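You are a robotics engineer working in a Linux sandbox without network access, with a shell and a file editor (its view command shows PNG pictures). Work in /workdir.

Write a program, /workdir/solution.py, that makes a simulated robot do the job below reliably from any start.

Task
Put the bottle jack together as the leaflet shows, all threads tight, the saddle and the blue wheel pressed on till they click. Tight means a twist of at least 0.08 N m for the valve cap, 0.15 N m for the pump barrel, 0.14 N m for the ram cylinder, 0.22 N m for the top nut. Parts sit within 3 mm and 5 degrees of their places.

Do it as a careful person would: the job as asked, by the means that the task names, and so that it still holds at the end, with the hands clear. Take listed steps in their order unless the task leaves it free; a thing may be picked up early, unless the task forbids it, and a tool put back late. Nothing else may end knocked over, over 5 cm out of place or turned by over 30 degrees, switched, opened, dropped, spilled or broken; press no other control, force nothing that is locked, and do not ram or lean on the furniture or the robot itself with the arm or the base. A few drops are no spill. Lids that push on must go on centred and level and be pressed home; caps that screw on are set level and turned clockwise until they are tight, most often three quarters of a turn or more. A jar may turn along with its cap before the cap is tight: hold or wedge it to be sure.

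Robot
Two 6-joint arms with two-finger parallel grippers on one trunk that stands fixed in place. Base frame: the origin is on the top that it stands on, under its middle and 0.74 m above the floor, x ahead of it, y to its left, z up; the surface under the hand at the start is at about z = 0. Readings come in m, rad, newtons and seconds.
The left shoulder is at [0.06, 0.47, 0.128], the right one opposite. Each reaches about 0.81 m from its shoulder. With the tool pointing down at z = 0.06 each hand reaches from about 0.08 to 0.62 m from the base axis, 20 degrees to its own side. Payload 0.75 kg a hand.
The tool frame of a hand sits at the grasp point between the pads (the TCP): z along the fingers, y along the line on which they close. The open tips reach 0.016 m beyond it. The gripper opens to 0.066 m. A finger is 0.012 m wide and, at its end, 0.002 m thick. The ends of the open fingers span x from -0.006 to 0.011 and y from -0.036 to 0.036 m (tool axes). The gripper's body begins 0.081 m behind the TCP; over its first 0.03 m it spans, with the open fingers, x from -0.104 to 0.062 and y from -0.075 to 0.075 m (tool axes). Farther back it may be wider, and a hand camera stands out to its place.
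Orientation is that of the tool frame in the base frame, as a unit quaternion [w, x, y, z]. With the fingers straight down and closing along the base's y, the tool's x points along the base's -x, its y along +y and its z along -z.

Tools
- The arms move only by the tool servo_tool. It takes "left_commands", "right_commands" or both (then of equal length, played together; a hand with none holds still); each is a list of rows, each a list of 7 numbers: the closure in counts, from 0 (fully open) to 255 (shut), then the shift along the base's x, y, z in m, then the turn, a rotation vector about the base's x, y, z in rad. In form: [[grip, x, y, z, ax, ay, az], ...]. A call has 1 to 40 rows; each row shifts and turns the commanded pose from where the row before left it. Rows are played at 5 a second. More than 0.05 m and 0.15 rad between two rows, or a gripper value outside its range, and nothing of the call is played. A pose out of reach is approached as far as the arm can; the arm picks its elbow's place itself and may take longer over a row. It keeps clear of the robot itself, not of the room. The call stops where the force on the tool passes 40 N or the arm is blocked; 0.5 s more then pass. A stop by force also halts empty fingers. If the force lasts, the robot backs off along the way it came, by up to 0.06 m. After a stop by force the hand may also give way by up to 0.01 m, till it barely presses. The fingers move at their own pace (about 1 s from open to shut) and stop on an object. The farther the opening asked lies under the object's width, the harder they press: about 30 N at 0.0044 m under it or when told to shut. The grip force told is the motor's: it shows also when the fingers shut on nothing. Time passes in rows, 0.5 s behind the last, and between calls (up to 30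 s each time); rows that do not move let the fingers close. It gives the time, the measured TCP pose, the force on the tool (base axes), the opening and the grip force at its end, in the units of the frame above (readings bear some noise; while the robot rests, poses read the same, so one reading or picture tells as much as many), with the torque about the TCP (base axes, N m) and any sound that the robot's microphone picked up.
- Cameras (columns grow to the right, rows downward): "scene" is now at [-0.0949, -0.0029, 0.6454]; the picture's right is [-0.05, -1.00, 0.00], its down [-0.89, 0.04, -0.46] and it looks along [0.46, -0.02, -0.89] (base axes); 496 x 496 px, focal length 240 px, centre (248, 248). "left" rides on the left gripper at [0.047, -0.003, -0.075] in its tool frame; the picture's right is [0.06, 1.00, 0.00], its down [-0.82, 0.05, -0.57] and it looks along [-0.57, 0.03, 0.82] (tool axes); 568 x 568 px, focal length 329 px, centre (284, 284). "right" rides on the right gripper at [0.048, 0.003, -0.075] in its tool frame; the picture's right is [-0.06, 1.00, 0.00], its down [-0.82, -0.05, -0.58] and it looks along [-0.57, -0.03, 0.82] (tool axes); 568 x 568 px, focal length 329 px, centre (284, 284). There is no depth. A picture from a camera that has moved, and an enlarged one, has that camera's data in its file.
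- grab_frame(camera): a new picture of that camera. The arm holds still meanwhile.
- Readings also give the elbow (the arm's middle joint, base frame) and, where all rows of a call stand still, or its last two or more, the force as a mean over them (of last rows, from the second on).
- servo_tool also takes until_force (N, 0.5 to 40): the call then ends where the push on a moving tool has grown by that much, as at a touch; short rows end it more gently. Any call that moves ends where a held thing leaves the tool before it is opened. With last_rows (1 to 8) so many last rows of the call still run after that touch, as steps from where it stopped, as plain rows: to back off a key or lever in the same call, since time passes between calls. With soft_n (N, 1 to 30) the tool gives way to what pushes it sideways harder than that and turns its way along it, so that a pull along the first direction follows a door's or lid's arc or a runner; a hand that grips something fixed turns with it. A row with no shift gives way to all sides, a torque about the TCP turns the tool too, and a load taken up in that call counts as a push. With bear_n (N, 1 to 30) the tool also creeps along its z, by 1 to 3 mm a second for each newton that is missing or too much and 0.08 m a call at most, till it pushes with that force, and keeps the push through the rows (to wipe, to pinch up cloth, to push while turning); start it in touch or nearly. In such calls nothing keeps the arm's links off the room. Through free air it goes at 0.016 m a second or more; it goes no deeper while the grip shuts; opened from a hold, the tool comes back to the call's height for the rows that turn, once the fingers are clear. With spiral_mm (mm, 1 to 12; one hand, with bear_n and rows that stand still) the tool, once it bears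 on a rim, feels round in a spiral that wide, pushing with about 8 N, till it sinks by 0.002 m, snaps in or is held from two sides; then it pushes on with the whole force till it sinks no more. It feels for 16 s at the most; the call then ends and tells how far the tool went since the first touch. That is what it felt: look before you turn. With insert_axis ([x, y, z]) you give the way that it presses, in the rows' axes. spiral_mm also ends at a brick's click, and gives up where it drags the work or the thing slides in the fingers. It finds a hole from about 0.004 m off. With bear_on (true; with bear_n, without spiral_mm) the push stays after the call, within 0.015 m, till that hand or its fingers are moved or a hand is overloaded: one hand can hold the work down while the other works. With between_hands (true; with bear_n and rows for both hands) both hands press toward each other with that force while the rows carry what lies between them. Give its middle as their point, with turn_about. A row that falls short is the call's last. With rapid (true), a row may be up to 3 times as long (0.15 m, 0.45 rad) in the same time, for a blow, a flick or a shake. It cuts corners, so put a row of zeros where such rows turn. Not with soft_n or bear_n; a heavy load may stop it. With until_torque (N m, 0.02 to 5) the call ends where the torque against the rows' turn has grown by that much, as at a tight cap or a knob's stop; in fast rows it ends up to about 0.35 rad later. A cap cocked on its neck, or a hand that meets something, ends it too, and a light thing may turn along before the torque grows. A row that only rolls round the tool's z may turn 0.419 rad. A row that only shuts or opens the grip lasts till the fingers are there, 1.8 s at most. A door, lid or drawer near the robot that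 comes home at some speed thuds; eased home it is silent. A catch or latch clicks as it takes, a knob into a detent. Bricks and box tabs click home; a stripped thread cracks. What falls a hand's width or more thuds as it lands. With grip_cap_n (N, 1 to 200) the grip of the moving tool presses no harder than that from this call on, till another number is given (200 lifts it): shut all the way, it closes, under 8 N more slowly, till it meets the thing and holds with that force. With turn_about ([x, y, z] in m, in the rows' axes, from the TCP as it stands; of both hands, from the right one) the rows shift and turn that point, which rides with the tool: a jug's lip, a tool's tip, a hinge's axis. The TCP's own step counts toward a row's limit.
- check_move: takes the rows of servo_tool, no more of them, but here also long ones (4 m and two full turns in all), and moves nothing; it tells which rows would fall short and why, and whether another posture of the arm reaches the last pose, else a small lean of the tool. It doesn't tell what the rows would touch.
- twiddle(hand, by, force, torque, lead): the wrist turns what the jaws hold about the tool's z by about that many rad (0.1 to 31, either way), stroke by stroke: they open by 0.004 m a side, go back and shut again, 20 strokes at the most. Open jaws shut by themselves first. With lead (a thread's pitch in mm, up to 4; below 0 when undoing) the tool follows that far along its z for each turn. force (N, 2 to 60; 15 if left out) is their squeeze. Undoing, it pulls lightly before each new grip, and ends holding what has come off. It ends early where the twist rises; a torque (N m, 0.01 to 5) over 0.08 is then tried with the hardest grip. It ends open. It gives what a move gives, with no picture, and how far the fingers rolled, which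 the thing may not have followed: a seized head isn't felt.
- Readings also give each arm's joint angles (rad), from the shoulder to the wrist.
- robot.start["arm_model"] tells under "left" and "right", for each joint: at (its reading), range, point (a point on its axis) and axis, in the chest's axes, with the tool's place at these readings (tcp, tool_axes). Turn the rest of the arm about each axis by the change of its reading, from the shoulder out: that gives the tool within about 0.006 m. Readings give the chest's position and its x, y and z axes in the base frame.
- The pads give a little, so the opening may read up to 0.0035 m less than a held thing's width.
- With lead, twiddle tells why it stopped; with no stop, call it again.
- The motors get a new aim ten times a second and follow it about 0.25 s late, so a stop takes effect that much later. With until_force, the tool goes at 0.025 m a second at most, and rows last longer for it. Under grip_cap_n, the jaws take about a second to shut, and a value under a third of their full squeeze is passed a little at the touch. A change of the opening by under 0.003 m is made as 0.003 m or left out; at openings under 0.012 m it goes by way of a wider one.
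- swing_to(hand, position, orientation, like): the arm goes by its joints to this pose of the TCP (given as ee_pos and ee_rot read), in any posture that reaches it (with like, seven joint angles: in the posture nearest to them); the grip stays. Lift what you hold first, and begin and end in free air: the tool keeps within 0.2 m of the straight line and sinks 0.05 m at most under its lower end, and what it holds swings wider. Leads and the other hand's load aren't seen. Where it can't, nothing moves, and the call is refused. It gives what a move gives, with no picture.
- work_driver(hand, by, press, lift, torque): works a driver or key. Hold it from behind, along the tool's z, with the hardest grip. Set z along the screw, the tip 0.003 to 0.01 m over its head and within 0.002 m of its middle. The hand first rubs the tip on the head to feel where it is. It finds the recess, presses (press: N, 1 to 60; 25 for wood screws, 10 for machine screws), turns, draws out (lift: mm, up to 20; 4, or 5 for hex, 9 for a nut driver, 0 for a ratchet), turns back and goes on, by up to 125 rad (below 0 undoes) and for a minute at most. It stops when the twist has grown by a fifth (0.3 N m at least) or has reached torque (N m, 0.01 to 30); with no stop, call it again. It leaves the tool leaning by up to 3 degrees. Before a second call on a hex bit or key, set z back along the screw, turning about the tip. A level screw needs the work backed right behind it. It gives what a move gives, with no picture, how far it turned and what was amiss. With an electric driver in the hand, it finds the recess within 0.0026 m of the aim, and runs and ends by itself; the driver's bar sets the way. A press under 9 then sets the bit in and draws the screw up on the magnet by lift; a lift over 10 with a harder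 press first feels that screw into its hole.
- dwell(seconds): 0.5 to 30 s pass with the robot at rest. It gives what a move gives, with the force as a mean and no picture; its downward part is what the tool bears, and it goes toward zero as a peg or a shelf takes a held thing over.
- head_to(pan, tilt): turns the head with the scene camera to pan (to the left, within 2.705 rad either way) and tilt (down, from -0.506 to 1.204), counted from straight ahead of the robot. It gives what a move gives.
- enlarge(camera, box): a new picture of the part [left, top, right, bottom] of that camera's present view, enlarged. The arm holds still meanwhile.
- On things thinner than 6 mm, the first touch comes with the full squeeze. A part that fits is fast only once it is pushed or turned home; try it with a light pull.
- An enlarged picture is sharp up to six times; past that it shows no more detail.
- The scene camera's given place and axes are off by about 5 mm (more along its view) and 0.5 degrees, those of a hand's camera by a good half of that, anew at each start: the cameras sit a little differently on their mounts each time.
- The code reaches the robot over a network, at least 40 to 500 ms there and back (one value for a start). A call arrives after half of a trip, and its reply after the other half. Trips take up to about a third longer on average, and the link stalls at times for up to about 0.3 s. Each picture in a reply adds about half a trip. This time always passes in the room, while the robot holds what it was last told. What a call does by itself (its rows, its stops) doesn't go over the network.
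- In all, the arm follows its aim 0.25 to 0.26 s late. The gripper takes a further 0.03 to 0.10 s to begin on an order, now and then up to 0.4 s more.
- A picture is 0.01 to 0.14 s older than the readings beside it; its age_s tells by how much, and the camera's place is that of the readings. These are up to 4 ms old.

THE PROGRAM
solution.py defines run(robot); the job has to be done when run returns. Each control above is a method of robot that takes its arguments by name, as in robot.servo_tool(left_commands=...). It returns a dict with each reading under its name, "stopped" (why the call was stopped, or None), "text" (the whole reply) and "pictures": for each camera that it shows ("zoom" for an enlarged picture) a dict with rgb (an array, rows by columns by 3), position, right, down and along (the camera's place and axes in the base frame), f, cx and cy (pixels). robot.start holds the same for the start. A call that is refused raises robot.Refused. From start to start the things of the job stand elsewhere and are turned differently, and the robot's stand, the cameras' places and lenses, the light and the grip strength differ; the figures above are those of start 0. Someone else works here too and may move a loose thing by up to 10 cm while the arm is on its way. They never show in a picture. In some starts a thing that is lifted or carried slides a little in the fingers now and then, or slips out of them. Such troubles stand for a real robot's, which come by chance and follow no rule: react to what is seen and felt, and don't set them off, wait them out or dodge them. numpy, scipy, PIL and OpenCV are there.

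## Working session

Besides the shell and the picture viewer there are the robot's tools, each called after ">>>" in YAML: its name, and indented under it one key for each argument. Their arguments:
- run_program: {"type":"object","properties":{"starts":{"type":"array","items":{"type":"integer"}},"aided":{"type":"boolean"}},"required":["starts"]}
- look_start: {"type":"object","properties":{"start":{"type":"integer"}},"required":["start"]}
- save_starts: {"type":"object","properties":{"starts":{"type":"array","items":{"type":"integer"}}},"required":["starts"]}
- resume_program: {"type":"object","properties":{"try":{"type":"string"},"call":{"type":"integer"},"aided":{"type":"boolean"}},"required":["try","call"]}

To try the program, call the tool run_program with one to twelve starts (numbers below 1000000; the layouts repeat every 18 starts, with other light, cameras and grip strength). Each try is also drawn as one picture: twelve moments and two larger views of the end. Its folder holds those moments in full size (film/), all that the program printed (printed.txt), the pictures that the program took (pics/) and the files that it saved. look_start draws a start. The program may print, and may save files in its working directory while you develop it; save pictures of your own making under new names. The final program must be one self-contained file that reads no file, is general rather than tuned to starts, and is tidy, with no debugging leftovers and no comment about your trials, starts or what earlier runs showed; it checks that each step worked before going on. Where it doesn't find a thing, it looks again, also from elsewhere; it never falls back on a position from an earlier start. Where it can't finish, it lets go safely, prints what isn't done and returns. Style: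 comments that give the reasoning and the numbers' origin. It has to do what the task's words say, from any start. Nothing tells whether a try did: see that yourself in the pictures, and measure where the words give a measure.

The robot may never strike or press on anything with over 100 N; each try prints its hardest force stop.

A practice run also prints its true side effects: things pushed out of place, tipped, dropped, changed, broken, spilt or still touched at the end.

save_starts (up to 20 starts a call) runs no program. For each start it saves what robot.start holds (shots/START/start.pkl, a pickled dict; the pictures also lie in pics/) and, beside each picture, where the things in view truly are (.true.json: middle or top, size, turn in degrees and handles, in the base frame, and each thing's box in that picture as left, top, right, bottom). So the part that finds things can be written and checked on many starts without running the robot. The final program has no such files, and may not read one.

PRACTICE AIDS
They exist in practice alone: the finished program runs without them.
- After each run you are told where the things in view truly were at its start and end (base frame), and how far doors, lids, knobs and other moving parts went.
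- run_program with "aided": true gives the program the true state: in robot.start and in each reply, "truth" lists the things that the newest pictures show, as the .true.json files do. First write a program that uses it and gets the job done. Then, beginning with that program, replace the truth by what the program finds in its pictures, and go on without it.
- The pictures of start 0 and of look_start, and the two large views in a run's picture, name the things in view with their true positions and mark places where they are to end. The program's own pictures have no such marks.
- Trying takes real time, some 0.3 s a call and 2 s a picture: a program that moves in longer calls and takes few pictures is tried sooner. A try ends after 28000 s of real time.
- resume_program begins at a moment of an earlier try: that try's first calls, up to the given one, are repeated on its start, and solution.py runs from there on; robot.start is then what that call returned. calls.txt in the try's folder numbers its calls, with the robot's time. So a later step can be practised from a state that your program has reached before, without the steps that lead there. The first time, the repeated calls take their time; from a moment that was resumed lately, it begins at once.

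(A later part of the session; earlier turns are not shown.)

```bash
cd /workdir/dev; cat m5*.py m6*.py
```

```text
# ---------------------------------------------------------------- the arms
# Lengths and ranges are those of robot.start["arm_model"]. Angles about a link's own length count
# the same way round for both arms here; the left arm reads them with the other sign.

SHOULDER = {"left": pose((0.06, 0.47, 0.128)), "right": pose((0.06, -0.47, 0.128))}
UPPER_ARM, FOREARM, HAND = np.array([0.06, 0, 0.3]), 0.3, 0.1997
CRANK = np.arctan2(UPPER_ARM[0], UPPER_ARM[2])
# The ranges less what the joints may be misread by. Elbow and wrist also stay clear of being
# straight, where a small step of the tool would take a large one of the joints.
LOWEST = np.array([-2.9, -1.7, CRANK + 0.4, -2.9, 0.3, -2.9])
HIGHEST = np.array([2.9, 1.12, 2.9, 2.9, 2.08, 2.9])
DOWN = turn(Y * np.pi)   # the tool's axes when it points straight down


def links(shoulder, q):
    """The elbow, the wrist and the tool's pose at these joint angles."""
    upper = shoulder[:3, :3] @ turn(Z * q[0]) @ turn(Y * q[1])
    lower = upper @ turn(Y * q[2])
    tool = lower @ turn(Z * q[3]) @ turn(Y * q[4]) @ turn(Z * q[5])
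    elbow = shoulder[:3, 3] + upper @ UPPER_ARM
    wrist = elbow + lower[:, 2] * FOREARM
    return elbow, wrist, pose(wrist + tool[:, 2] * HAND, tool)


def tool_at(shoulder, q):
    return links(shoulder, q)[2]


def joints_for(shoulder, T):
    """The joint angles for a pose of the tool, with the elbow up. Out of reach, the elbow is straight."""
    T = inv(shoulder) @ T
    x, y, z = T[:3, 3] - T[:3, 2] * HAND
    upper = np.linalg.norm(UPPER_ARM)
    bend = np.arccos(np.clip((x * x + y * y + z * z - upper ** 2 - FOREARM ** 2) / (2 * upper * FOREARM), -1, 1))
    lift = np.arctan2(np.hypot(x, y), z) - np.arctan2(FOREARM * np.sin(bend), upper + FOREARM * np.cos(bend))
    waist = np.arctan2(y, x)
    R = (turn(Z * waist) @ turn(Y * (lift + bend))).T @ T[:3, :3]
    return np.array([waist, lift - CRANK, bend + CRANK, np.arctan2(R[1, 2], R[0, 2]),
                     np.arccos(np.clip(R[2, 2], -1, 1)), np.arctan2(R[2, 1], -R[2, 0])])


def leeway(q):
    """How far the joints are from their bounds; negative beyond them."""
    return min(np.min(q - LOWEST), np.min(HIGHEST - q))


def row_between(A, B):
    return np.r_[B[:3, 3] - A[:3, 3], turn_of(B[:3, :3] @ A[:3, :3].T)]


OPEN = 66 * MM
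STILL = np.zeros(6)
# By how much its aim must lead a joint before it slides, from small steps to and fro.
STICTION = np.array([3.5, 12, 9, 2.5, 4.5, 2.5]) * 1e-3
HANG = 1.2 * DEG   # by how much the hand hangs under a fresh aim, as the joints give


class Trouble(Exception):
    """A step went otherwise than it should."""


class Arm:
    """One arm. Its joints are misread by constant offsets, and both it and its camera are mounted a little
    otherwise than told; once that is known, q and T are its true angles and the tool's true pose."""

    def __init__(self, robot, side):
        self.robot, self.side = robot, side
        self.shoulder, self.offsets = SHOULDER[side], np.zeros(6)
        self.closure = 0
        self.load = None          # the thing in the fingers, and its pose in the tool's axes
        self.hold = None          # how it was taken, as one of ways_to_hold
        self.push = 0             # the force that the hand was last told to bear down with
        self.clicks = 0
        self.note(robot.start)
        self.aim_afresh()
        self.told_mount = inv(self.T) @ Picture(robot.start["pictures"][side]).T
        self.mount = self.told_mount

    def note(self, reply):
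        w, *xyz = reply[self.side + "_ee_rot"]
        self.read = joints_for(SHOULDER[self.side], pose(reply[self.side + "_ee_pos"], Rotation.from_quat([*xyz, w]).as_matrix()))
        self.clock, self.width = reply["clock"], reply[self.side + "_width"]
        self.force = np.array(reply.get(self.side + "_mean force", reply[self.side + "_force"]))
        self.twist = reply[self.side + "_moment"] @ self.T[:3, 2]
        self.clicks += any(sound in reply.get("text", "") for sound in ("snap", "click"))
        return reply

    @property
    def q(self):
        return self.read + self.offsets

    @property
    def T(self):
        return tool_at(self.shoulder, self.q)

    def joints(self, T):
        return joints_for(self.shoulder, T)

    def aim_afresh(self):
        """At the start and after a stop, the robot aims at where its hand is."""
        self.lead = np.zeros(6)   # how far each joint's aim is from where it would rest without friction
        self.aimed = turn(-HANG * turn(Z * self.read[0]) @ Y) @ tool_at(SHOULDER[self.side], self.read)[:3, :3]

    @property
    def slant(self):
        """The turn from the tool's axes as they are read to those that the rows have added up to."""
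        return self.aimed @ tool_at(SHOULDER[self.side], self.read)[:3, :3].T

    def aim_for(self, q):
        """The pose to aim at for these true angles, but for a steady shift. The slant comes
        from the joints' give, so it must stay in the arm's plane when the hand rolls."""
        T, waist = tool_at(SHOULDER[self.side], q - self.offsets), turn(Z * (q - self.q)[0])
        return pose(T[:3, 3], waist @ self.slant @ waist.T @ T[:3, :3])

    def look(self):
        """A picture from the hand's camera, with the camera's true pose. The joints creep on after a
        move and a picture is older than its readings, so the arm first comes to rest."""
        self.play([STILL] * 2)
        pic = Picture(self.robot.grab_frame(camera=self.side)["pictures"][self.side])
        self.read = pic.read = joints_for(SHOULDER[self.side], pic.T @ inv(self.told_mount))
        pic.T = self.T @ self.mount
        return pic

    def in_view(self, load=True):
        """The fingers and what they hold, as bodies in the camera's axes."""
        bodies = [(finger_solids(round(self.width / MM)), inv(self.mount))]
        if load and self.load:
            bodies.append((SHAPE[self.load[0].kind], inv(self.mount) @ self.load[1]))
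        return bodies

    def play(self, steps, **options):
        """Play rows of shifts and turns, in as many calls as it takes."""
        rows = [[int(self.closure), *map(float, step)] for step in steps]
        for first in range(0, len(rows), 40):
            reply = self.note(self.robot.servo_tool(**{self.side + "_commands": rows[first:first + 40]}, **options))
            for row in rows[first:first + 40]:
                self.aimed = turn(row[4:]) @ self.aimed
            if reply["stopped"] or np.linalg.norm(turn_of(self.slant)) > 12 * DEG:
                self.aim_afresh()
            if self.load and self.closure == 255 and (self.width < 0.3 * HOLDS[self.load[0].kind][0] * MM
                                                      or "left the tool" in (reply["stopped"] or "")):
                (thing, held), self.load = self.load, None
                thing.T = self.T @ held
                raise Trouble("the %s slipped out of the fingers" % thing.kind)
            if reply["stopped"]:
                if "spiral_mm" in options or "until_torque" in options:
                    break
                raise Trouble("the %s arm was %s" % (self.side, reply["stopped"]))
        return reply

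    def follow(self, way, speed=0.03, **options):
        """Go by a list of joint angles, starting and ending gently. speed is in m a row; the tool
        turns by 4 rad for each m of that, which keeps under the 0.15 rad that a row may have. A nearly
        straight elbow goes slowly, as its friction reads as a large force then."""
        way = np.array([self.q, *way])
        fine = np.vstack([np.linspace(a, b, int(np.abs(b - a).max() / 0.02) + 1, endpoint=False)
                          for a, b in zip(way, way[1:])] + [way[-1]])
        poses = [self.aim_for(q) for q in fine]
        steps = np.array([row_between(a, b) for a, b in zip(poses, poses[1:])])
        elbow = np.abs(np.diff(fine[:, 2])) * 0.35 / np.maximum(fine[1:, 2] - CRANK, 0.4) ** 2
        lengths = [np.linalg.norm(steps[:, :3], axis=1), np.linalg.norm(steps[:, 3:], axis=1) / 4, elbow]
        done = np.r_[0, np.cumsum(np.max(lengths, axis=0) + 1e-9)]
        count = int(done[-1] / speed) + 1
        pace = np.convolve(np.ones(count), np.ones(min(count, 3)))
        marks = np.r_[0, np.cumsum(pace)] / pace.sum() * done[-1]
        stops = np.array([np.interp(marks, done, joint) for joint in fine.T]).T
        poses = [self.aim_for(q) for q in stops]
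        steps = [row_between(a, b) for a, b in zip(poses, poses[1:])]
        reply = self.play(steps, **options)
        for change in () if reply["stopped"] else np.diff(stops, axis=0):
            self.lead = np.clip(self.lead + change, -STICTION, STICTION)
        return reply

    def line_to(self, T, speed=0.015):
        """Take the tool straight to a pose."""
        start = self.T
        count = int(max(np.linalg.norm((T - start)[:3, 3]) / 0.005, np.linalg.norm(turn_of(inv(start) @ T)) / 0.1)) + 1
        return self.follow([self.joints(between(start, T, k / count)) for k in range(count + 1)], speed)

    def shift_aim(self, change, **options):
        """Shift the joints' aims by these angles."""
        row = row_between(self.aim_for(self.q), self.aim_for(self.q + change))
        count = int(max(np.linalg.norm(row[:3]) / 0.015, np.linalg.norm(row[3:]) / 0.08)) + 1
        return self.play([row / count] * count, **options)

    def step_to(self, T, **options):
        """One short step to a pose, aiming each joint that is to move ahead by its stiction.
        Gives by how much the joints fell short, beyond that."""
        change, before = self.joints(T) - self.q, self.read
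        lead = 0.8 * STICTION * np.clip(change / 0.004, -1, 1)
        self.shift_aim(change + lead - self.lead, **options)
        lead += change - (self.read - before)
        self.lead = np.clip(lead, -STICTION, STICTION)
        return lead - self.lead

    def settle_at(self, T, within=1.0 * MM, point=(0, 0, 0.015), tries=6):
        """Step toward a pose until a point that rides with the tool is where it should be. A force
        beyond what friction shows means that the hand has come down on something; it then eases off."""
        wound, force = np.zeros(6), max(6, self.force[2])
        for _ in range(tries):
            if self.off(T, point) < within:
                break
            wound += self.step_to(T)
            if self.force[2] > force + 12:
                log("landed", self.force, (self.T - T)[:3, 3] * 1e3)
                self.shift_aim(-wound)
                break
        return self.off(T, point) < within

    def off(self, T, point):
        """How far the tool is from a pose; a degree counts like a millimetre."""
        return max(np.linalg.norm(carry(self.T, point) - carry(T, point)),
                   np.linalg.norm(turn_of(inv(T) @ self.T)) * MM / DEG)

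    def open_to(self, width):
        """Set the opening for the rows to come."""
        self.closure = round(255 * np.clip(1 - width / OPEN, 0, 1))

    def grip(self, width, **options):
        self.open_to(width)
        return self.play([STILL], **options)


# ---------------------------------------------------------------- keeping clear

def link_solid(a, b, radius):
    length = np.linalg.norm(b - a)
    return rod(FINGER, radius, -30, length / MM + 30, at=a / MM, rot=swing(Z, (b - a) / length))


def arm_bodies(arm):
    elbow, wrist, T = links(arm.shoulder, arm.q)
    return [(PALM + finger_solids(round(arm.width / MM)), T),
            ([link_solid(arm.shoulder[:3, 3], elbow, 60), link_solid(elbow, wrist, 40)], np.eye(4))]


# The mast with its foot, and the arms' pedestals.
STAND = [rod(FINGER, 50, 0, 55), box(FINGER, -200, 32, -32, 32, 0, 700),
         *(rod(FINGER, radius, 0, top, at=(60, y, 0)) for y in (470, -470) for radius, top in ((103, 20), (76, 100), (66, 170)))]


@functools.lru_cache(64)
def hand_skin(width):
    """Points on the hand in the tool's axes, each with the room that it wants beyond that of the tips."""
    points = np.vstack([s.skin((3.5 if k % 4 == 0 else 8) * MM) for k, s in enumerate(finger_solids(width))]
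                       + [s.skin(12 * MM) for s in PALM])
    return points, np.interp(points[:, 2], [-0.08, 0.0], [4 * MM, 0])


class Room:
    """What an arm must keep clear of: the table, the robot's stand and a list of bodies."""

    def __init__(self, arm, bodies):
        self.shoulder = arm.shoulder
        self.solids = [(solid, inv(T)) for solids, T in [(STAND, np.eye(4)), *bodies] for solid in solids]
        self.centres = np.array([carry(inv(back), solid.centre) for solid, back in self.solids])
        self.radii = np.array([solid.radius for solid, _ in self.solids])

    def gap(self, points, wants=0.0, enough=0.04, table=True):
        """The least distance of points from anything, less what each wants; at most enough."""
        wants = np.broadcast_to(wants, len(points))
        least = min(enough, np.min(points[:, 2] - wants)) if table else enough
        low, high = (points - wants[:, None]).min(axis=0), (points + wants[:, None]).max(axis=0)
        away = np.linalg.norm(self.centres - np.clip(self.centres, low, high), axis=1) - self.radii
        for k in np.argsort(away):
            if away[k] > max(least, 0):
                break
            solid, back = self.solids[k]
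            least = min(least, np.min(solid.gaps(carry(back, points)) - wants))
        return least

    def clearance(self, q, width, load=None, enough=0.04, tips=True, table=True):
        """How much room the arm has at these joint angles. load holds points that ride with the tool."""
        elbow, wrist, T = links(self.shoulder, q)
        points, wants = hand_skin(round(width / MM))
        if not tips:
            points, wants = points[points[:, 2] < 0], wants[points[:, 2] < 0]
        points = carry(T, points)
        least = self.gap(points, wants, enough, table)
        least = self.gap(np.linspace(elbow, wrist, 8), 0.045, least)
        if load is not None:
            least = self.gap(carry(T, load), 0, least)
        # With the wrist bent far, the bracket on the hand can meet the arm's own forearm.
        # That needs no margin, so its gap counts tenfold.
        back = unit(elbow - wrist)
        nearest = wrist + np.maximum((points - wrist) @ back, 0.105)[:, None] * back
        least = min(least, 10 * (np.linalg.norm(points - nearest, axis=1).min() - 0.045))
        return least

    def way(self, start, goal, width, load=None, margin=0.025, steady=False):
        """Joint angles that lead from start to goal through free air, or None. Two trees of free
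        steps grow toward each other from the ends. Near an end that has less room than the margin,
        so much less is asked. A steady way tilts the hand no more than its ends ask for."""
        ends = [(q, min(self.clearance(q, width, load), margin) - 1.5 * MM) for q in (start, goal)]
        # How far the hand gets by a radian of each joint, roughly.
        lever = np.array([0.5, 0.5, 0.4, 0.2, 0.25, 0.1])
        spare = min(0, leeway(start), leeway(goal)) - 0.01

        def leg(a, b):
            shares = np.linspace(0, 1, int(np.linalg.norm((b - a) * lever) / 0.012) + 2)
            if not steady:
                return a + np.outer(shares, b - a)
            A, B = tool_at(self.shoulder, a), tool_at(self.shoulder, b)
            return np.array([joints_for(self.shoulder, between(A, B, share)) for share in shares])

        def free(a, b):
            steps = leg(a, b)
            if min(map(leeway, steps)) < spare or np.abs(np.diff(steps, axis=0)).max() > 0.5:
                return False
            for k in sorted(range(1, len(steps)), key=lambda k: -(k & -k)):
                need = min(margin, *(room + 0.15 * np.linalg.norm((steps[k] - end) * lever) for end, room in ends))
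                if self.clearance(steps[k], width, load, need) < need:
                    return False
            return True

        def shortened(way):
            for _ in range(2):
                legs = [leg(a, b) for a, b in zip(way, way[1:])]
                way = [q for steps in legs for q in (steps[0], steps[len(steps) // 2])] + [way[-1]]
                short, k = [way[0]], 0
                while k < len(way) - 1:
                    k = next((j for j in range(len(way) - 1, k + 1, -1) if free(way[k], way[j])), k + 1)
                    short.append(way[k])
                way = short
            return np.vstack([leg(a, b)[1:] for a, b in zip(way, way[1:])])

        if free(start, goal):
            return leg(start, goal)[1:]
        chance = np.random.default_rng(0)
        trees = [[(start, None)], [(goal, None)]]
        for n in range(600):
            mine, other = trees[n % 2], trees[1 - n % 2]
            centre = between(tool_at(self.shoulder, mine[0][0]), tool_at(self.shoulder, other[0][0]), chance.random() ** 2)
            spread = 0.03 + n * 0.0004
            T = shifted(centre, chance.normal(size=3) * spread + Z * 2 * spread)
            if steady:
                q = joints_for(self.shoulder, pose(T[:3, 3], turn(Z * chance.normal() * 12 * spread) @ T[:3, :3]))
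            else:
                q = np.clip(joints_for(self.shoulder, T) + chance.normal(size=6) * spread * [0, 1, 1, 2, 4, 4], LOWEST, HIGHEST)
            nodes = [min(tree, key=lambda node: np.linalg.norm((node[0] - q) * lever)) for tree in (mine, other)]
            if leeway(q) >= 0 and free(nodes[0][0], q):
                mine.append((q, nodes[0]))
                if free(nodes[1][0], q):
                    way = [q]
                    for node in nodes:
                        way.reverse()
                        while node:
                            way.append(node[0])
                            node = node[1]
                    return shortened(way if n % 2 == 0 else way[::-1])
        return None
```

```bash
cd /workdir/dev; cat m7*.py
```

```text
# ---------------------------------------------------------------- the bench and what is on it

class Thing:
    def __init__(self, kind, T):
        self.kind, self.T = kind, T
        self.fitted = []   # the solids of the parts that have been put on it
        self.either_way = kind in EITHER_WAY

    @property
    def solids(self):
        return SHAPE[self.kind] + self.fitted

    @property
    def body(self):
        return self.solids, self.T

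    @property
    def centre(self):
        return carry(self.T, middle(SHAPE[self.kind]))

    def overlaps(self, other):
        points = carry(inv(other.T) @ self.T, np.vstack([skin_of(self.kind), middle(SHAPE[self.kind])]))
        return min(solid.gaps(points).min() for solid in SHAPE[other.kind]) < -1.5 * MM


@functools.lru_cache(None)
def skin_of(kind):
    return np.vstack([solid.skin(8 * MM) for solid in SHAPE[kind]])


def seen_by(pic, bodies):
    return [(solids, inv(pic.T) @ T) for solids, T in bodies]


def heavy(arm):
    return arm.load is not None and arm.load[0].kind in HEAVY


def upright(T):
    """The pose on the table that is nearest to T."""
    return pose([*T[:2, 3], 0], Z * yaw_of(T))


# Where a hand waits: outside the scene camera's view of the table.
PARKED = {side: joints_for(T, pose((0.25, T[1, 3], 0.28), DOWN)) for side, T in SHOULDER.items()}
# How far these are apt to be off, as the task gives it: the six joints, the camera's place and turn,
# and the shoulder's place and tilt.
ARM_DOUBT = np.array([2 * DEG] * 6 + [2.5 * MM] * 3 + [0.35 * DEG] * 3 + [2.5 * MM] * 3 + [0.45 * DEG] * 2)


def with_errors(arm, errors):
    """The joints' offsets, the camera's mount and the shoulder's pose for such a list of errors."""
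    return errors[:6], nudged(arm.told_mount, errors[6:12]), nudged(SHOULDER[arm.side], [*errors[12:], 0])


def camera_at(arm, read, errors):
    offsets, mount, shoulder = with_errors(arm, errors)
    return tool_at(shoulder, read + offsets) @ mount


class Bench:
    """What is known of the table, and the ways to look at it and to move over it."""

    def __init__(self, robot):
        self.robot = robot
        self.arms = {side: Arm(robot, side) for side in SHOULDER}
        self.base = Thing("base", None)
        self.loose = []
        self.fixtures = []
        self.to_fit = list(STEPS)
        self.placed = False              # whether the first of those parts has been left on its seat
        self.scene_error = np.zeros(3)   # by how much the scene camera misplaces things
        self.last_seen = None            # where the part was that went missing last

    def other(self, arm):
        return next(other for other in self.arms.values() if other is not arm)

    def bodies(self, without=()):
        return [thing.body for thing in [self.base, *self.loose, *self.fixtures] if thing.T is not None and thing not in without]

    def robot_bodies(self):
        return [(STAND, np.eye(4))] + [body for arm in self.arms.values() for body in arm_bodies(arm)]

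    def missing(self):
        """The kinds of the parts that are still to be fitted and are not known to be anywhere."""
        wanted = collections.Counter(seat.kind for seat in self.to_fit[self.placed:])
        wanted.subtract(thing.kind for thing in self.loose + [arm.load[0] for arm in self.arms.values() if arm.load])
        return list(wanted.elements())

    def room(self, arm, without=()):
        bodies = self.bodies(without) + arm_bodies(self.other(arm))
        # The head makes out the ram by its top alone, and can't before the leaflet or the wall.
        if "ram" in self.missing():
            bodies.append(([box(FINGER, -130, 300, -700, 700, 0, 140)], self.fixtures[0].T))
        return Room(arm, bodies)

    def travel(self, arm, q, margin=0.025):
        """Bring an arm through free air to these joint angles; the less room there is, the slower.
        A heavy part would swivel between the fingers if the hand were to tilt on the way."""
        load = carry(arm.load[1], skin_of(arm.load[0].kind)) if arm.load else None
        room = self.room(arm)
        for steady in (True, False)[not heavy(arm):]:
            for share, speed in ((1, 0.03), (0.5, 0.02), (0.25, 0.012)):
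                way = room.way(arm.q, q, arm.width, load, margin * share, steady)
                if way is not None:
                    log("travel", arm.side, steady, share, len(way)) if share < 1 or heavy(arm) else None
                    return arm.follow(way, speed)
        raise Trouble("there is no free way for the %s arm" % arm.side)

    @staticmethod
    def parked(arm):
        return np.linalg.norm((arm.T - tool_at(arm.shoulder, PARKED[arm.side]))[:3, 3]) < 0.05

    def park(self, *arms):
        for arm in arms:
            if not self.parked(arm):
                place = tool_at(arm.shoulder, PARKED[arm.side])[:3, 3]
                turned = (arm.joints(pose(place, turn(Z * yaw) @ arm.T[:3, :3])) for yaw in np.arange(0, FULL, 0.3))
                self.travel(arm, max(turned, key=leeway) if heavy(arm) else PARKED[arm.side])

    def views_of(self, arm, aim, near, far):
        """Joint angles from which the hand looks down at a point from so far, with the line of sight."""
        chance = np.random.default_rng(1)
        for _ in range(400):
            rot = turn(np.r_[chance.normal(size=2) * 0.45, 0]) @ turn(Z * chance.uniform(-np.pi, np.pi)) @ DOWN
            # The point is to be a little above the picture's middle, where the fingers don't hide it.
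            point = carry(arm.mount, unit([0, -0.3, 1]) * chance.uniform(near, far))
            q, sight = arm.joints(pose(aim - rot @ point, rot)), rot @ unit(point - arm.mount[:3, 3])
            if leeway(q) > 0 and sight[2] < -0.6:
                yield q, sight

    def go_and_look(self, arm, aim, far, along=-Z):
        """A picture of a point by that hand, taken as nearly along a direction as can be, or None."""
        self.park(self.other(arm))
        room = self.room(arm)
        for q, _ in sorted(self.views_of(arm, aim, far, far + 0.04),
                           key=lambda view: np.linalg.norm(view[1] - along) + 0.08 * np.abs(view[0] - arm.q).sum()):
            if room.clearance(q, OPEN) > 0.025:
                self.travel(arm, q)
                return arm.look()
        return None

    def nearer_arm(self, point):
        return self.arms["left" if point[1] > 0 else "right"]

    # ------------------------------------------------------------ finding things

    def overview(self):
        """The table as the scene camera sees it: as a whole, and put together from enlarged parts."""
        shot = self.robot.grab_frame(camera="scene")["pictures"]["scene"]
        side, size = int(0.5 * shot["f"]), shot["rgb"].shape[1]
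        tiles = []
        for row, columns in enumerate(([-1.5, -0.5, 0.5], [-2, -1, 0, 1])):
            top = int(shot["cy"] - 0.46 * shot["f"]) + row * side
            for column in columns:
                left = int(np.clip(shot["cx"] + column * side, 0, size - side))
                tiles.append(self.robot.enlarge(camera="scene", box=[left, top, left + side, top + side])["pictures"]["zoom"])
        pics = Picture(shot), mosaic(tiles)
        for pic in pics:
            pic.T = shifted(pic.T, -self.scene_error)
        return pics

    def hidden(self, pic, thing):
        """The share of a thing that lies behind others, or outside the picture."""
        points = carry(inv(pic.T) @ thing.T, skin_of(thing.kind))
        far = cast(seen_by(pic, self.robot_bodies() + self.bodies(without=[thing])), unit(points))[0]
        pixels = pic.pixels(points)
        return np.mean((far < np.linalg.norm(points, axis=1)) | ~pic.inside(pixels) | ~pic.colours(pixels[None])[0].any(axis=1))

    def take_stock(self, pic, any_rest):
        """Add to the loose things those of the missing ones that the picture shows."""
        known = self.bodies() + self.robot_bodies()
        free = open_table(pic, known)
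        found = [(score, Thing(kind, T)) for kind in sorted(set(self.missing()))
                 for score, T in sightings(pic, SHAPE[kind], MAIN_HUE.get(kind, GREY), RESTS[kind][:None if any_rest else 1],
                                           free, seen_by(pic, known))]
        for score, thing in sorted(found, key=lambda sighting: -sighting[0]):
            if (score > 0.66 and thing.kind in self.missing() and self.hidden(pic, thing) < 0.6
                    and not any(thing.overlaps(t) or t.overlaps(thing) for t in self.loose)):
                self.loose.append(thing)
                thing.score = score  # DEV
        log("stock", self.missing(), pic=pic, things=[(t.kind, t.T, getattr(t, "score", 0)) for t in self.loose], base=self.base.T)

    def find_base(self, pic):
        free = open_table(pic, self.robot_bodies() + [self.fixtures[0].body])
        found = sightings(pic, self.base.solids, RED, RESTS["base"], free)
        log("base found", [round(score, 2) for score, _ in found[:3]])
        if not found or found[0][0] < 0.55:
            raise Trouble("the base is not to be seen")
        self.base.T = found[0][1]

    def survey(self):
        """Clear the view, find the leaflet, the base and the parts, and learn the arms' errors."""
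        # The hands start over everything, and the straight way to the side leads up and off the leaflet.
        for arm in self.arms.values():
            arm.line_to(tool_at(arm.shoulder, PARKED[arm.side]), speed=0.03)
        for pan, tilt in ((0, 1.05), (0.15, 1.0), (-0.15, 1.1)):
            self.robot.head_to(pan=pan, tilt=tilt)
            whole, close = self.overview()
            self.fixtures = [Thing("leaflet", find_leaflet(whole))]
            with contextlib.suppress(Trouble):
                self.find_base(close)
                break
        else:
            raise Trouble("the base is not to be seen")
        self.take_stock(close, any_rest=False)
        self.place_rack()
        seen = self.base.T
        self.calibrate()
        # The hands now know the base's place better than the head's camera does. More than
        # that camera can be off by means that the base has been moved meanwhile.
        if np.linalg.norm((seen - self.base.T)[:3, 3]) < 0.02:
            self.scene_error = (seen - self.base.T)[:3, 3]
        for thing in self.loose + self.fixtures:
            thing.T = shifted(thing.T, -self.scene_error)
        self.search(any_rest=False)

    def still_there(self, pic, thing):
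        """Whether the picture shows a thing at its place, give or take the camera's error, or can't tell."""
        others = seen_by(pic, self.robot_bodies() + self.bodies(without=[thing]))
        reach = 0.015 * pic.f / np.linalg.norm(thing.centre - pic.T[:3, 3])
        return self.hidden(pic, thing) > 0.4 or settle(pic, thing.solids, thing.T, reach, others)[0] > 0.6

    def refresh(self):
        """Look the table over again with the head, for whatever has been moved or has fallen."""
        self.park(*self.arms.values())
        pic = self.overview()[1]
        base_stays = self.still_there(pic, self.base)
        gone = [thing for thing in self.loose if not self.still_there(pic, thing)]
        log("refresh", base_stays, [thing.kind for thing in gone])
        self.loose = [thing for thing in self.loose if thing not in gone]
        if not base_stays:
            self.find_base(pic)
        self.take_stock(pic, any_rest=True)

    def search(self, any_rest):
        """Look over the table with the hands for what is missing, nearest to where it was last."""
        spots = [np.array([x, y, 0]) for y in (0.37, 0.13, -0.13, -0.37) for x in (0.48, 0.3, 0.12)]
        if self.last_seen is not None:
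            spots.sort(key=lambda spot: np.linalg.norm(spot - self.last_seen))
        for spot in spots:
            pic = self.go_and_look(self.nearer_arm(spot), spot, 0.3) if self.missing() else None
            if pic is not None:
                self.take_stock(pic, any_rest)
        self.place_rack()

    def place_rack(self):
        """The rack has the table's colour, so its pose is taken from the three rings on it."""
        rings = [thing for thing in self.loose if thing.kind in ("seal", "washer") and thing.T[2, 3] > 0.01]
        for count in (3, 2) if len(self.fixtures) == 1 else ():
            trials = []
            for spots, some in itertools.product(itertools.permutations(RACK, count), itertools.combinations(rings, count)):
                if all(ring.kind == kind for ring, (kind, _) in zip(some, spots)):
                    model, seen = np.array([at for _, at in spots]) * MM, np.array([ring.centre for ring in some])
                    (x, y, _), (u, v, _) = (model - model.mean(axis=0)).T, (seen - seen.mean(axis=0)).T
                    T = pose(seen.mean(axis=0) * [1, 1, 0], Z * np.arctan2(x @ v - y @ u, x @ u + y @ v)) @ pose(-model.mean(axis=0))
                    trials.append((np.abs(carry(T, model) - seen)[:, :2].max(), T))
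            miss, T = min(trials, key=lambda trial: trial[0], default=(np.inf, None))
            if miss < 0.01:
                return self.fixtures.append(Thing("rack", T))

    # ------------------------------------------------------------ the base, and the arms' errors

    def base_in(self, pic, arm):
        """The base's pose in the camera's axes and how sure that is, when it may be centimetres
        and several degrees from where it is thought to be."""
        solids, best = self.base.solids, (0, None, None)
        others = seen_by(pic, self.bodies(without=[self.base])) + arm.in_view()
        for roll in (0, -5 * DEG, 5 * DEG):
            T = inv(pic.T) @ self.base.T
            sight = unit(carry(T, middle(solids)))
            T = pose(rot=sight * roll) @ T
            T = pose(rot=swing(sight, pic.rays(best_shift(pic, solids, T, 0.25 * pic.f, others)[1]))) @ T
            for reach in (20, 10, 5):
                T, share, info = fit(pic, solids, T, [0.015] * 3 + [0.1] * 3, others, reach)
            if share > best[0]:
                best = share, T, info
            if share > 0.6:
                break
        return best

    def measure_base(self):
        """Take the base's place anew from a look by the nearer hand."""
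        arm = self.nearer_arm(self.base.centre)
        pic = self.go_and_look(arm, self.base.centre, 0.25)
        share, seen, _ = self.base_in(pic, arm) if pic else (0, None, None)
        log("measure base", share, share and step_between(self.base.T, pic.T @ seen) * ([1e3] * 3 + [1 / DEG] * 3))
        if share > 0.4:
            self.base.T = upright(pic.T @ seen)

    def telling_views(self, arm, count):
        """Joint angles from which the base is seen so as to tell the most about the arm's errors."""
        room, offers = self.room(arm), []
        for far in (0.27, 0.34):
            for q, _ in self.views_of(arm, carry(self.base.T, [0, 0, 0.03]), far - 0.08, far) if len(offers) < 2 * count else ():
                if room.clearance(q, OPEN, enough=0.05) > 0.045:
                    camera = camera_at(arm, q, 0 * ARM_DOUBT)
                    J = np.array([step_between(camera, camera_at(arm, q, 1e-4 * e)) / 1e-4 for e in np.eye(len(ARM_DOUBT))])
                    J = np.c_[J.T, step_map(inv(self.base.T) @ camera)[:, [0, 1, 5]]]
                    offers.append((q, J.T @ np.diag(1 / np.square([0.5 * MM] * 3 + [0.003] * 3)) @ J))
        known, chosen = np.diag(1 / np.r_[ARM_DOUBT, [0.02] * 3] ** 2), []
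        for _ in range(min(count, len(offers))):
            q, info = offers.pop(int(np.argmax([np.linalg.slogdet(known + info)[1] for _, info in offers])))
            known, chosen = known + info, chosen + [q]
        return sorted(chosen, key=lambda q: q[5])

    def solve_arms(self, views):
        """The arms' errors and the base's poses that explain the views, and what is left unexplained. A view
        is (arm, angles as read, the base in the camera's axes, weights, number of the base's place)."""
        guess, size = self.base.T, 2 * len(ARM_DOUBT)
        doubt = np.r_[ARM_DOUBT, ARM_DOUBT, [0.1, 0.1, 1] * (views[-1][4] + 1)]

        def unpack(x):
            x = x * doubt
            return (dict(zip(self.arms.values(), x[:size].reshape(2, -1))),
                    [nudged(guess, [dx, dy, 0, 0, 0, yaw]) for dx, dy, yaw in x[size:].reshape(-1, 3)])

        def misses(x):
            errors, bases = unpack(x)
            return np.concatenate([weights @ step_between(seen, inv(camera_at(arm, read, errors[arm])) @ bases[place])
                                   for arm, read, seen, weights, place in views] + [x])

        result = least_squares(misses, np.zeros(len(doubt)), method="lm", ftol=1e-4)
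        return *unpack(result.x), 2 * result.cost

    def calibrate(self):
        """Look at the base from several sides with each hand, and work out the arms' errors from that."""
        views, cost, place = [], 0, 0
        for arm in self.arms.values():
            for q in self.telling_views(arm, 7):
                self.travel(arm, q, margin=0.045)
                pic = arm.look()
                share, seen, info = self.base_in(pic, arm)
                log("view", arm.side, share, q, pic=pic, seen=seen)
                if share < 0.5:
                    self.park(arm)
                    self.find_base(self.overview()[1])
                    continue
                # The joints' readings have steps of 1.5 mrad, which bounds what a view can tell.
                floor = step_map(inv(seen)) @ np.diag([0.3 * MM] * 3 + [0.0012] * 3)
                weights = np.linalg.cholesky(np.linalg.inv(np.linalg.inv(info) + floor @ floor.T)).T
                result = self.solve_arms(views + [(arm, arm.read, seen, weights, place)])
                if result[2] > cost + 80:   # far more than the six numbers of a view may add: the base was moved
                    place += 1
                    result = self.solve_arms(views + [(arm, arm.read, seen, weights, place)])
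                views.append((arm, arm.read, seen, weights, place))
                errors, bases, cost = result
                self.base.T = bases[-1]
                for each in self.arms.values():
                    each.offsets, each.mount, each.shoulder = with_errors(each, errors[each])
                log("  cost", cost, place, arm.offsets / DEG, errors[arm][6:] * 1e3, self.base.T[:2, 3] * 1e3, yaw_of(self.base.T) / DEG)
            self.park(arm)
            if sum(view[0] is arm for view in views) < 4:
                raise Trouble("the %s hand does not see the base well" % arm.side)
```

```bash
cd /workdir/dev; cat m8*.py
```

```text
# ---------------------------------------------------------------- where to take hold

PAD = np.array([2, 0, 10]) * MM   # the middle of the pads' flat ends, in the tool's axes

# For each kind: its width between the fingers and the places along its axis at which it may be taken,
# in mm, the best first. They leave the fingertips clear of what the part goes into.
HOLDS = {
    "valve": (10.6, [22.5, 13]), "cap": (28.1, [15]), "washer": (26.5, [1.5]), "barrel": (25, [32, 22]),
    "seal": (3, [4]), "cylinder": (30.7, [100, 62]), "ram": (22, [126, 80]), "tank": (49, [72, 50]),
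    "nut": (46.2, [14]), "wheel": (24, [11.5]), "saddle": (31, [10.5]), "spring": (22, [14.5, 10]),
    "plunger": (25, [40]), "lever": (15.8, [52]), "pin": (20, [46]), "handle": (22, [95]), "base": (2 * FORK, [40]),
}
RINGS = ("washer", "seal")
FLUSH = 7   # the place at which a ring is taken from the bare table: the fingertips are level with its underside
# The twist that the task asks for in N m, and the thread's pitch in mm.
SCREWED = {"cap": (0.08, 1.5), "barrel": (0.15, 1.5), "cylinder": (0.14, 2), "nut": (0.22, 2)}
# Weight in N and height of its middle in mm, of the parts heavy enough to swivel between the fingers.
HEAVY = {"cylinder": (3.3, 57), "ram": (4.1, 70), "tank": (3.2, 45), "nut": (2.3, 12), "lever": (2.0, 50), "handle": (1.6, 85)}
WALL = 24.6   # a seal squashes in a grip across it, so it is taken by its wall, this many mm from its middle
CLICKED = ("wheel", "saddle")
# Lines of sight over the part of a hand's picture that the fingers leave free.
SIGHTS = unit([(x, y, 1) for x in np.linspace(-0.75, 0.75, 9) for y in np.linspace(-0.75, -0.05, 5)])


def opening(width):
    """How far the fingers open to leave a part. Inside a seal there is little room, but its wall must be free to tip over."""
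    return min(OPEN, width + (0.0065 if width < 0.006 else 0.01))


def stroke(kind):
    """By how much the hand turns to and fro when it screws; beside the barrel the post is in the way."""
    return 0.56 if kind == "barrel" else np.pi / 3


class Seat:
    """A part's place in the base's axes. It comes from the side that way points to, and starts to
    go in depth before it; from clear before it on, the hand is free to go any way. A light push
    leaves it short of its place by the length of a thread or a catch, or, for a thin ring, by what
    the fingertips stand out."""

    def __init__(self, kind, at, depth, clear=0, short=0, axis=Z, way=None, stand_off=0):
        self.kind, self.T = kind, pose(np.array(at) * MM, swing(Z, axis))
        self.entry = shifted(self.T, axis * stand_off * MM)
        self.depth, self.clear, self.short = depth * MM, max(depth, clear) * MM, short * MM
        self.way = axis if way is None else way
        self.high_seal = kind == "seal" and at[2] > PLATE
        self.solids = [solid.placed(self.T) for solid in SHAPE[kind]]


# The leaflet's steps 2 to 17.
STEPS = [
    *(Seat("valve", (*port, PLATE), 13.7) for port in PORTS),
    *(Seat("cap", (*port, 23.5), 8.2, 18, short=4.5) for port in PORTS),
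    Seat("washer", (*STUD, PLATE), 12.8, short=5),
    Seat("barrel", (*STUD, 20.3), 10.5, short=4.5),
    Seat("seal", (*RING, PLATE), 15, short=15),
    Seat("cylinder", (*RING, PLATE), 11.2, short=6),
    Seat("ram", (*RING, PLATE), 115),
    Seat("tank", (*RING, 23), 30, 141),
    Seat("seal", (*RING, 109), 34.5, 55.5, short=34.5),
    Seat("nut", (*RING, 114.5), 18.5, 50, short=8),
    Seat("wheel", (*WHEEL_STUD, 22.3), 10.4, short=3),
    Seat("saddle", (*RING, 154.5), 9.5, short=3),
    Seat("spring", (*STUD, 56), 5),
    Seat("plunger", (*STUD, 40.5), 20.5, 36),
    Seat("lever", (14, 0, PIVOT[2]), 17.5, axis=X, way=Z, stand_off=6),
    Seat("pin", (PIVOT[0], 19.5, PIVOT[2]), 34, axis=-Y),
    Seat("handle", (83, 0, PIVOT[2]), 38, axis=X),
]


def drawn_back(tool, by):
    return nudged(tool, [0, 0, -by, 0, 0, 0])


def hold_on(station, lean, aside, roll):
    """The tool's pose in a part's axes. With no lean it comes from the part's far end."""
    return pose((0, 0, station * MM), turn(Z * roll) @ DOWN @ turn(Y * lean)) @ pose(Y * aside * MM - PAD)


def rolls(kind, seated):
    """The turns about its axis at which a part can be held. Only square to the post can the hand work the barrel."""
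    return np.arange(0, FULL, HALF if kind == "lever" or kind == "barrel" and seated else FULL / 6 if kind == "nut" else 15 * DEG)


def ways_to_hold(kind, T):
    """The holds on a part that lies at T, each with what it costs to take a lesser place on the part."""
    stations = [FLUSH] if kind in RINGS and T[2, 3] < 0.01 else HOLDS[kind][1]
    return [((station, lean * DEG, aside), 0.2 * rank) for lean in sorted(range(-165, 181, 15), key=abs)
            for rank, station in enumerate(stations) for aside in ((WALL, -WALL) if kind == "seal" else (0,))]


class Site:
    """A pose at which a part lies, or is to be set, and how well each arm can hold it there."""

    def __init__(self, rooms, kind, T, seat=None, base=None):
        self.rooms, self.kind, self.T, self.seat, self.base = rooms, kind, T, seat, base
        self.width = HOLDS[kind][0] * MM
        self.known = {}

    def stations(self, tool):
        """The poses that the tool passes, from the hold on outward."""
        if self.seat is not None:
            out = self.base.T[:3, :3] @ self.seat.way
            last = 0 if self.kind in SCREWED or self.kind in CLICKED else self.seat.short
            way = [shifted(tool, out * d) for d in (last, self.seat.depth, self.seat.clear + 0.02)]
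            return way + [drawn_back(way[0], 0.045)]
        return [tool, drawn_back(tool, 0.03), drawn_back(tool, 0.07), shifted(tool, Z * 0.04)]

    def strain(self, arm, tool):
        """How awkward that pose of the tool is for the arm, and its joint angles on the way out."""
        tilt = np.arccos(np.clip(-tool[2, 2], -1, 1))
        if abs(tool[2, 1]) > 0.1 or tilt > 70 * DEG or (self.seat and self.kind in SCREWED and tilt > 5 * DEG):
            return np.inf, None
        way = np.array([arm.joints(T) for T in self.stations(tool)])
        if self.seat and self.kind in SCREWED:
            way = np.vstack([way, way[0] + np.outer([-0.5, 0.5], np.eye(6)[5]) * stroke(self.kind)])
        spare = min(map(leeway, way))
        # A load makes the arm hang, so that its aim is straighter than the elbow is.
        weight, bend = HEAVY.get(self.kind, (0, 0))[0], way[:, 2].min() - CRANK
        if spare < 0 or bend < 0.4 + 0.05 * weight or np.abs(way - way[0]).max() > 1.5:
            return np.inf, None
        stretch = (1 + 3 * weight) * max(0, 0.95 - bend) ** 2
        # The weights that the elbow, the wrist and the tool bring to bear on the shoulder, which stalls at some 12 N m.
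        elbow, wrist, _ = links(arm.shoulder, way[0])
        levers = (np.array([elbow, wrist, tool[:3, 3]]) - arm.shoulder[:3, 3]) @ turn(Z * way[0][0]) @ X
        stretch += 2 * max(0, levers @ [9.3, 8.8, 3.9 + weight] - 10.5) ** 2
        return tilt ** 2 + stretch + 0.03 * abs(way[0][5]) + 3 * max(0, 0.15 - spare), way

    def squeeze(self, arm, way):
        """How little room the hand has on that way. The fingertips may come closer to things than the rest."""
        room, least = self.rooms[arm], 0.012
        width = opening(self.width) if self.seat else min(OPEN, self.width + 0.008)
        if self.seat and self.seat.high_seal:
            width = 2 * self.width   # the fingers open only once the hand leans
        for q in way:
            least = room.clearance(q, width, enough=least, tips=False)
            if least < 1.5 * MM:
                return np.inf
        tips = min(room.clearance(way[0], w, enough=0.008) for w in (width, self.width))
        if tips < (-1.5 * MM if self.seat else 0):
            return np.inf
        return 0.5 * (1 - least / 0.012) ** 2 + 0.25 * (1 - tips / 0.008) ** 2

    def admits(self, arm, tool):
        """Whether the arm reaches that pose of the tool, and has room there."""
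        way = [arm.joints(T) for T in self.stations(tool)]
        return min(map(leeway, way)) > 0 and self.squeeze(arm, way) < np.inf

    def leaned(self, arm, tool):
        """To get a seal down past the cylinder, the hand leans outward about the wall that it holds, by the slope
        of a finger's back. Gives that pose, or None if the arm can't take it."""
        wall = carry(tool, PAD)
        outward = unit((wall - self.T[:3, 3]) * [1, 1, 0])
        leaned = pose(wall - outward * 0.5 * MM, np.cross(Z, outward) * 25 * DEG) @ pose(-wall) @ tool
        way = [arm.joints(T) for T in (shifted(leaned, Z * self.seat.short), leaned, drawn_back(leaned, 0.05))]
        if min(map(leeway, way)) > 0 and self.rooms[arm].clearance(way[0], self.width, enough=MM, tips=False) > 0:
            return leaned
        return None

    def blindness(self, arm, tool):
        """How badly the hand's camera sees the base when the part is about to go in."""
        if self.seat is None:
            return 0
        camera = self.stations(tool)[1] @ arm.mount
        far = cast([(self.base.solids, inv(camera) @ self.base.T)], SIGHTS)[0]
        near = np.mean(far < 0.07)
        return 2 * near + max(0, 0.5 - 1.5 * (np.mean(far < np.inf) - near))

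    def best(self, arm, hold):
        """The least cost of a hold over the rolls about the part's axis, and the tool's pose for it."""
        if (arm, hold) not in self.known:
            best = np.inf, None
            weight, height = HEAVY.get(self.kind, (0, 0))
            # The pads bear a twist of some 0.06 N m.
            if weight * abs(hold[0] - height) * MM * np.hypot(*self.T[:2, 2]) < 0.06:
                tools = [self.T @ hold_on(*hold, roll) for roll in rolls(self.kind, self.seat)]
                for (cost, way), tool in sorted(((self.strain(arm, T), T) for T in tools), key=lambda offer: offer[0][0]):
                    if cost >= best[0] - 0.01:
                        break
                    cost += self.blindness(arm, tool)
                    if self.seat and self.seat.high_seal and self.leaned(arm, tool) is None:
                        cost += 0.4
                    if cost < best[0]:
                        best = min(best, (cost + self.squeeze(arm, way), tool), key=lambda offer: offer[0])
            self.known[arm, hold] = best
        return self.known[arm, hold]

    def workable(self, bound=np.inf):
        return any(self.best(arm, hold)[0] + extra < bound for hold, extra in ways_to_hold(self.kind, self.T) for arm in self.rooms)


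class Move:
    """The easiest way to take a part from one site to another, if there is one under the bound."""

    def __init__(self, start, goal, bound=np.inf):
        self.start, self.goal, self.cost = start, goal, np.inf
        for (hold, cost), arm in itertools.product(ways_to_hold(start.kind, start.T), start.rooms):
            for site in sorted((start, goal), key=lambda site: not site.known):
                if cost < min(bound, self.cost):
                    cost += site.best(arm, hold)[0]
            if cost < min(bound, self.cost):
                self.cost, self.arm, self.hold = cost, arm, hold
                self.take, self.leave = start.best(arm, hold)[1], goal.best(arm, hold)[1]


def cheapest(moves):
    return min(moves, key=lambda move: move.cost)


def rooms_of(bench, bodies):
    return {arm: Room(arm, bodies) for arm in bench.arms.values()}


def sites_of(rooms, thing):
    """A loose thing's site; two, if it lies and either end may go first."""
    flips = [overturned(EITHER_WAY[thing.kind])] if thing.either_way and abs(thing.T[2, 2]) < 0.5 else []
    return [Site(rooms, thing.kind, thing.T @ flip) for flip in [np.eye(4), *flips]]


def seat_site(rooms, seat, base):
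    return Site(rooms, seat.kind, base.T @ seat.entry, seat, base)


def stages(rooms, kind, near, lift=0.0):
    """Sites on the table at which a part can be set down: at eight spots with room around them, near to given points."""
    room = next(iter(rooms.values()))
    grid = [np.array([x, y, 0]) for x in np.arange(0.1, 0.55, 0.025) for y in np.arange(-0.4, 0.41, 0.025)]
    gaps = [room.gap(p + np.outer([0.02, 0.08], Z), enough=0.1, table=False) for p in grid]
    merits = [gap - 0.1 * min(np.linalg.norm(p - n) for n in near) - 0.1 * abs(p[1]) for p, gap in zip(grid, gaps)]
    spots = []
    for k in np.argsort(merits)[::-1]:
        if gaps[k] > 0.035 and len(spots) < 8 and all(np.linalg.norm(grid[k] - p) > 0.07 for p in spots):
            spots.append(grid[k])
    rests = [rest for rest, _ in RESTS[kind] if rest[2, 2] > -0.5 and carry(rest, skin_of(kind))[:, 2].min() < 5 * MM]
    poses = [pose(spot + Z * lift, Z * yaw) @ rest for spot in spots for rest in rests
             for yaw in (np.arange(0, FULL, 45 * DEG) if abs(rest[2, 2]) < 0.5 else [0])]
    return [Site(rooms, kind, T) for T in poses if room.gap(carry(T, skin_of(kind)), table=False) > 0.02]


def first_move(bench, thing, seat):
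    """The first move of the easiest route to the seat. A part that lies the wrong way, or out of
    reach of the arm that can fit it, is set down on the table on the way, once or twice."""
    rooms = rooms_of(bench, bench.bodies(without=[thing]))
    starts, goal = sites_of(rooms, thing), seat_site(rooms, seat, bench.base)
    best = cheapest(Move(start, goal) for start in starts)
    least, stop = best.cost, 1.5   # a stop on the way costs as much as a tool that leans by 70 degrees
    if least < stop + 0.5:
        return best
    reached, leading = [], []
    for stage in sorted(stages(rooms, thing.kind, [thing.centre, bench.base.centre]), key=lambda stage: -stage.T[2, 2]):
        if least < 3.5 * stop and stage.T[2, 2] < 0.5 < goal.T[2, 2]:
            break
        first = cheapest(Move(start, stage, least - stop) for start in starts)
        last = Move(stage, goal, least - stop)
        reached, leading = reached + [first], leading + [last]
        detour = sum(np.linalg.norm((stage.T - end.T)[:2, 3]) for end in (starts[0], goal)) - np.linalg.norm((goal.T - thing.T)[:2, 3])
        if first.cost + stop + last.cost + detour < least:
            best, least = first, first.cost + stop + last.cost + detour
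    for first, last in sorted(itertools.product(reached, leading), key=lambda pair: pair[0].cost + pair[1].cost):
        ends = first.cost + last.cost + 2 * stop
        if least > max(3.5 * stop, ends) and Move(first.goal, last.start, least - ends).cost < least - ends:
            return first
    if least == np.inf:
        raise Trouble("there is no way to bring the %s to its place" % thing.kind)
    return best


def blocker(bench, thing, seat):
    """The loose part, if any, that keeps the hands from a thing or from its seat."""
    for where in [thing.centre] + ([carry(bench.base.T, seat.T[:3, 3])] if seat else []):
        near = sorted((t for t in bench.loose if t is not thing), key=lambda t: np.linalg.norm((t.centre - where)[:2]))
        for count in range(min(len(near), 6) + 1):
            rooms = rooms_of(bench, bench.bodies(without=[thing, *near[:count]]))
            sites = sites_of(rooms, thing) if np.array_equal(where, thing.centre) else [seat_site(rooms, seat, bench.base)]
            if any(site.workable() for site in sites):
                if count:
                    return near[count - 1]
                break
    return None


def move_aside(bench, thing, places):
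    """The move that takes a thing out of the way, and a hand's width from the base at each of its places."""
    bodies = bench.bodies(without=[thing])
    spots = stages(rooms_of(bench, bodies + [([box(RED, -110, 110, -70, 70, 0, 60)], B) for B in places]
                            + [([rod(RED, 50, 0, 60)], upright(thing.T))]), thing.kind, [thing.centre])
    rooms = rooms_of(bench, bodies)
    starts, best = sites_of(rooms, thing), None
    for spot in spots:
        move = cheapest(Move(start, Site(rooms, thing.kind, spot.T), best.cost if best else np.inf) for start in starts)
        if move.cost < np.inf:
            best = move
    if best is None:
        raise Trouble("the %s is in the way and can't be moved" % thing.kind)
    return best


# ---------------------------------------------------------------- where the base is to stand

def handle_room(bench, B):
    """How much room the handle has on its way into a base at B."""
    seat = STEPS[-1]
    axis = carry(B @ seat.T, np.outer(np.linspace(0.02, 0.165 + seat.clear + 0.024, 12), Z))
    return Room(bench.arms["left"], [thing.body for thing in bench.fixtures]).gap(axis, 0.012)


def suits(bench, B, bound):
    """Whether all steps that are left can be done on a base at B, none with a cost over the bound.
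    Rings can't be handed over, as they are hard to take from the bare table."""
    if handle_room(bench, B) < 0.008:
        return False
    base = Thing("base", B)
    rings = [thing for thing in bench.loose if thing.kind in RINGS and thing.T[2, 3] > 0.01]
    for n, seat in reversed(list(enumerate(bench.to_fit))):
        base.fitted = bench.base.fitted + [solid for earlier in bench.to_fit[:n] for solid in earlier.solids]
        rooms = rooms_of(bench, [thing.body for thing in [base, *bench.fixtures]])
        site = seat_site(rooms, seat, base)
        if not site.workable(bound) or any(Move(Site(rooms, ring.kind, ring.T), site, bound).cost > bound
                                           for ring in rings if ring.kind == seat.kind):
            log("unsuited", seat.kind, B[:2, 3], yaw_of(B) / DEG)
            return False
    return True


class Slide:
    """The easiest way to slide the base to a goal, held low on its post. It is too heavy to be lifted."""

    def __init__(self, bench, goal):
        self.goal, self.cost = goal, np.inf
        self.places = [between(bench.base.T, goal, share) for share in np.linspace(0, 1, 7)]
        fixed = [thing.body for thing in bench.fixtures]
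        sites = [Site(rooms_of(bench, fixed + [(bench.base.solids, B)]), "base", B) for B in self.places]
        for arm, lean, roll in itertools.product(bench.arms.values(), range(-45, 46, 15), range(0, 360, 90)):
            hold = pose(X * 22 * MM) @ hold_on(HOLDS["base"][1][0], lean * DEG, 0, roll * DEG)
            strains, ways = zip(*(site.strain(arm, site.T @ hold) for site in sites))
            # Pulling takes the arm's strength as a load does, so it keeps its elbow bent.
            if max(strains) < np.inf and np.abs(np.diff([way[0] for way in ways], axis=0)).max() < 1:
                cost = max(strains) + 6 * max(0, 0.95 + CRANK - min(way[0][2] for way in ways)) ** 2
                if cost < self.cost:
                    cost += max(site.squeeze(arm, way) for site, way in zip(sites, ways))
                if cost < self.cost:
                    self.cost, self.arm, self.hold, self.ways = cost, arm, hold, ways

    def in_the_way(self, bench):
        """The loose things that the base or the hand would meet."""
        def meets_hand(thing):
            room = Room(self.arm, [thing.body])
            return any(room.clearance(q, 0.05, enough=0.008) < 0.008 for q in [*self.ways[0], *self.ways[-1], *(w[0] for w in self.ways)])

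        return [thing for thing in bench.loose if swept(self.places, carry(thing.T, skin_of(thing.kind))).any() or meets_hand(thing)]


def swept(places, points):
    """Which points come within 12 mm of the base's plate at one of its places."""
    return np.any([np.all(np.abs(carry(inv(B), points)[:, :2]) < [0.099, 0.059], axis=1) for B in places], axis=0)


def best_slide(bench):
    """The least slide after which the base suits all steps well, if there is one. The left arm has to reach the
    base's middle with a bent elbow, as the rings are on its side. A part that is in the way counts like 8 cm of sliding."""
    start, room = bench.base.T, Room(bench.arms["left"], [thing.body for thing in bench.fixtures])
    rack = next((thing.centre for thing in bench.loose if thing.kind in RINGS), start[:3, 3])
    shoulder = bench.nearer_arm(rack).shoulder[:3, 3]
    skins = [carry(thing.T, skin_of(thing.kind)[::3]) for thing in bench.loose]
    rim, offers = np.array([(x, y, 10) for x, y in rounded(87, 47, 12)] + [(x, y, 10) for x in (-40, 0, 40) for y in (-47, 47)]) * MM, []
    for dx, dy, yaw in itertools.product(np.arange(-0.2, 0.21, 0.025), np.arange(-0.2, 0.21, 0.025), np.arange(-120, 121, 15) * DEG):
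        B = shifted(start, [dx, dy, 0]) @ pose(rot=Z * yaw)
        if 0.28 < np.linalg.norm((carry(B, [RING[0] * MM, 0, 0]) - shoulder)[:2]) < 0.475 and handle_room(bench, B) > 0.03:
            places = [between(start, B, share) for share in np.linspace(0, 1, 5)]
            if room.gap(np.vstack([carry(place, rim) for place in places[1:]]), table=False) > 0.015:
                hits = np.add.reduceat(swept(places, np.vstack(skins)), np.cumsum([0] + [len(skin) for skin in skins[:-1]]))
                length = np.hypot(dx, dy) + 0.08 * abs(yaw)
                offers.append((length + 0.08 * np.count_nonzero(hits), length, B))
    best, least = None, np.inf
    for guess, length, B in sorted(offers, key=lambda offer: offer[0])[:80]:
        if guess < least - 0.01:
            slide = Slide(bench, B)
            cost = length + 0.08 * len(slide.in_the_way(bench)) if slide.cost < np.inf else np.inf
            if cost < least - 0.01 and suits(bench, B, 1.35):
                best, least = slide, cost
    return best
```

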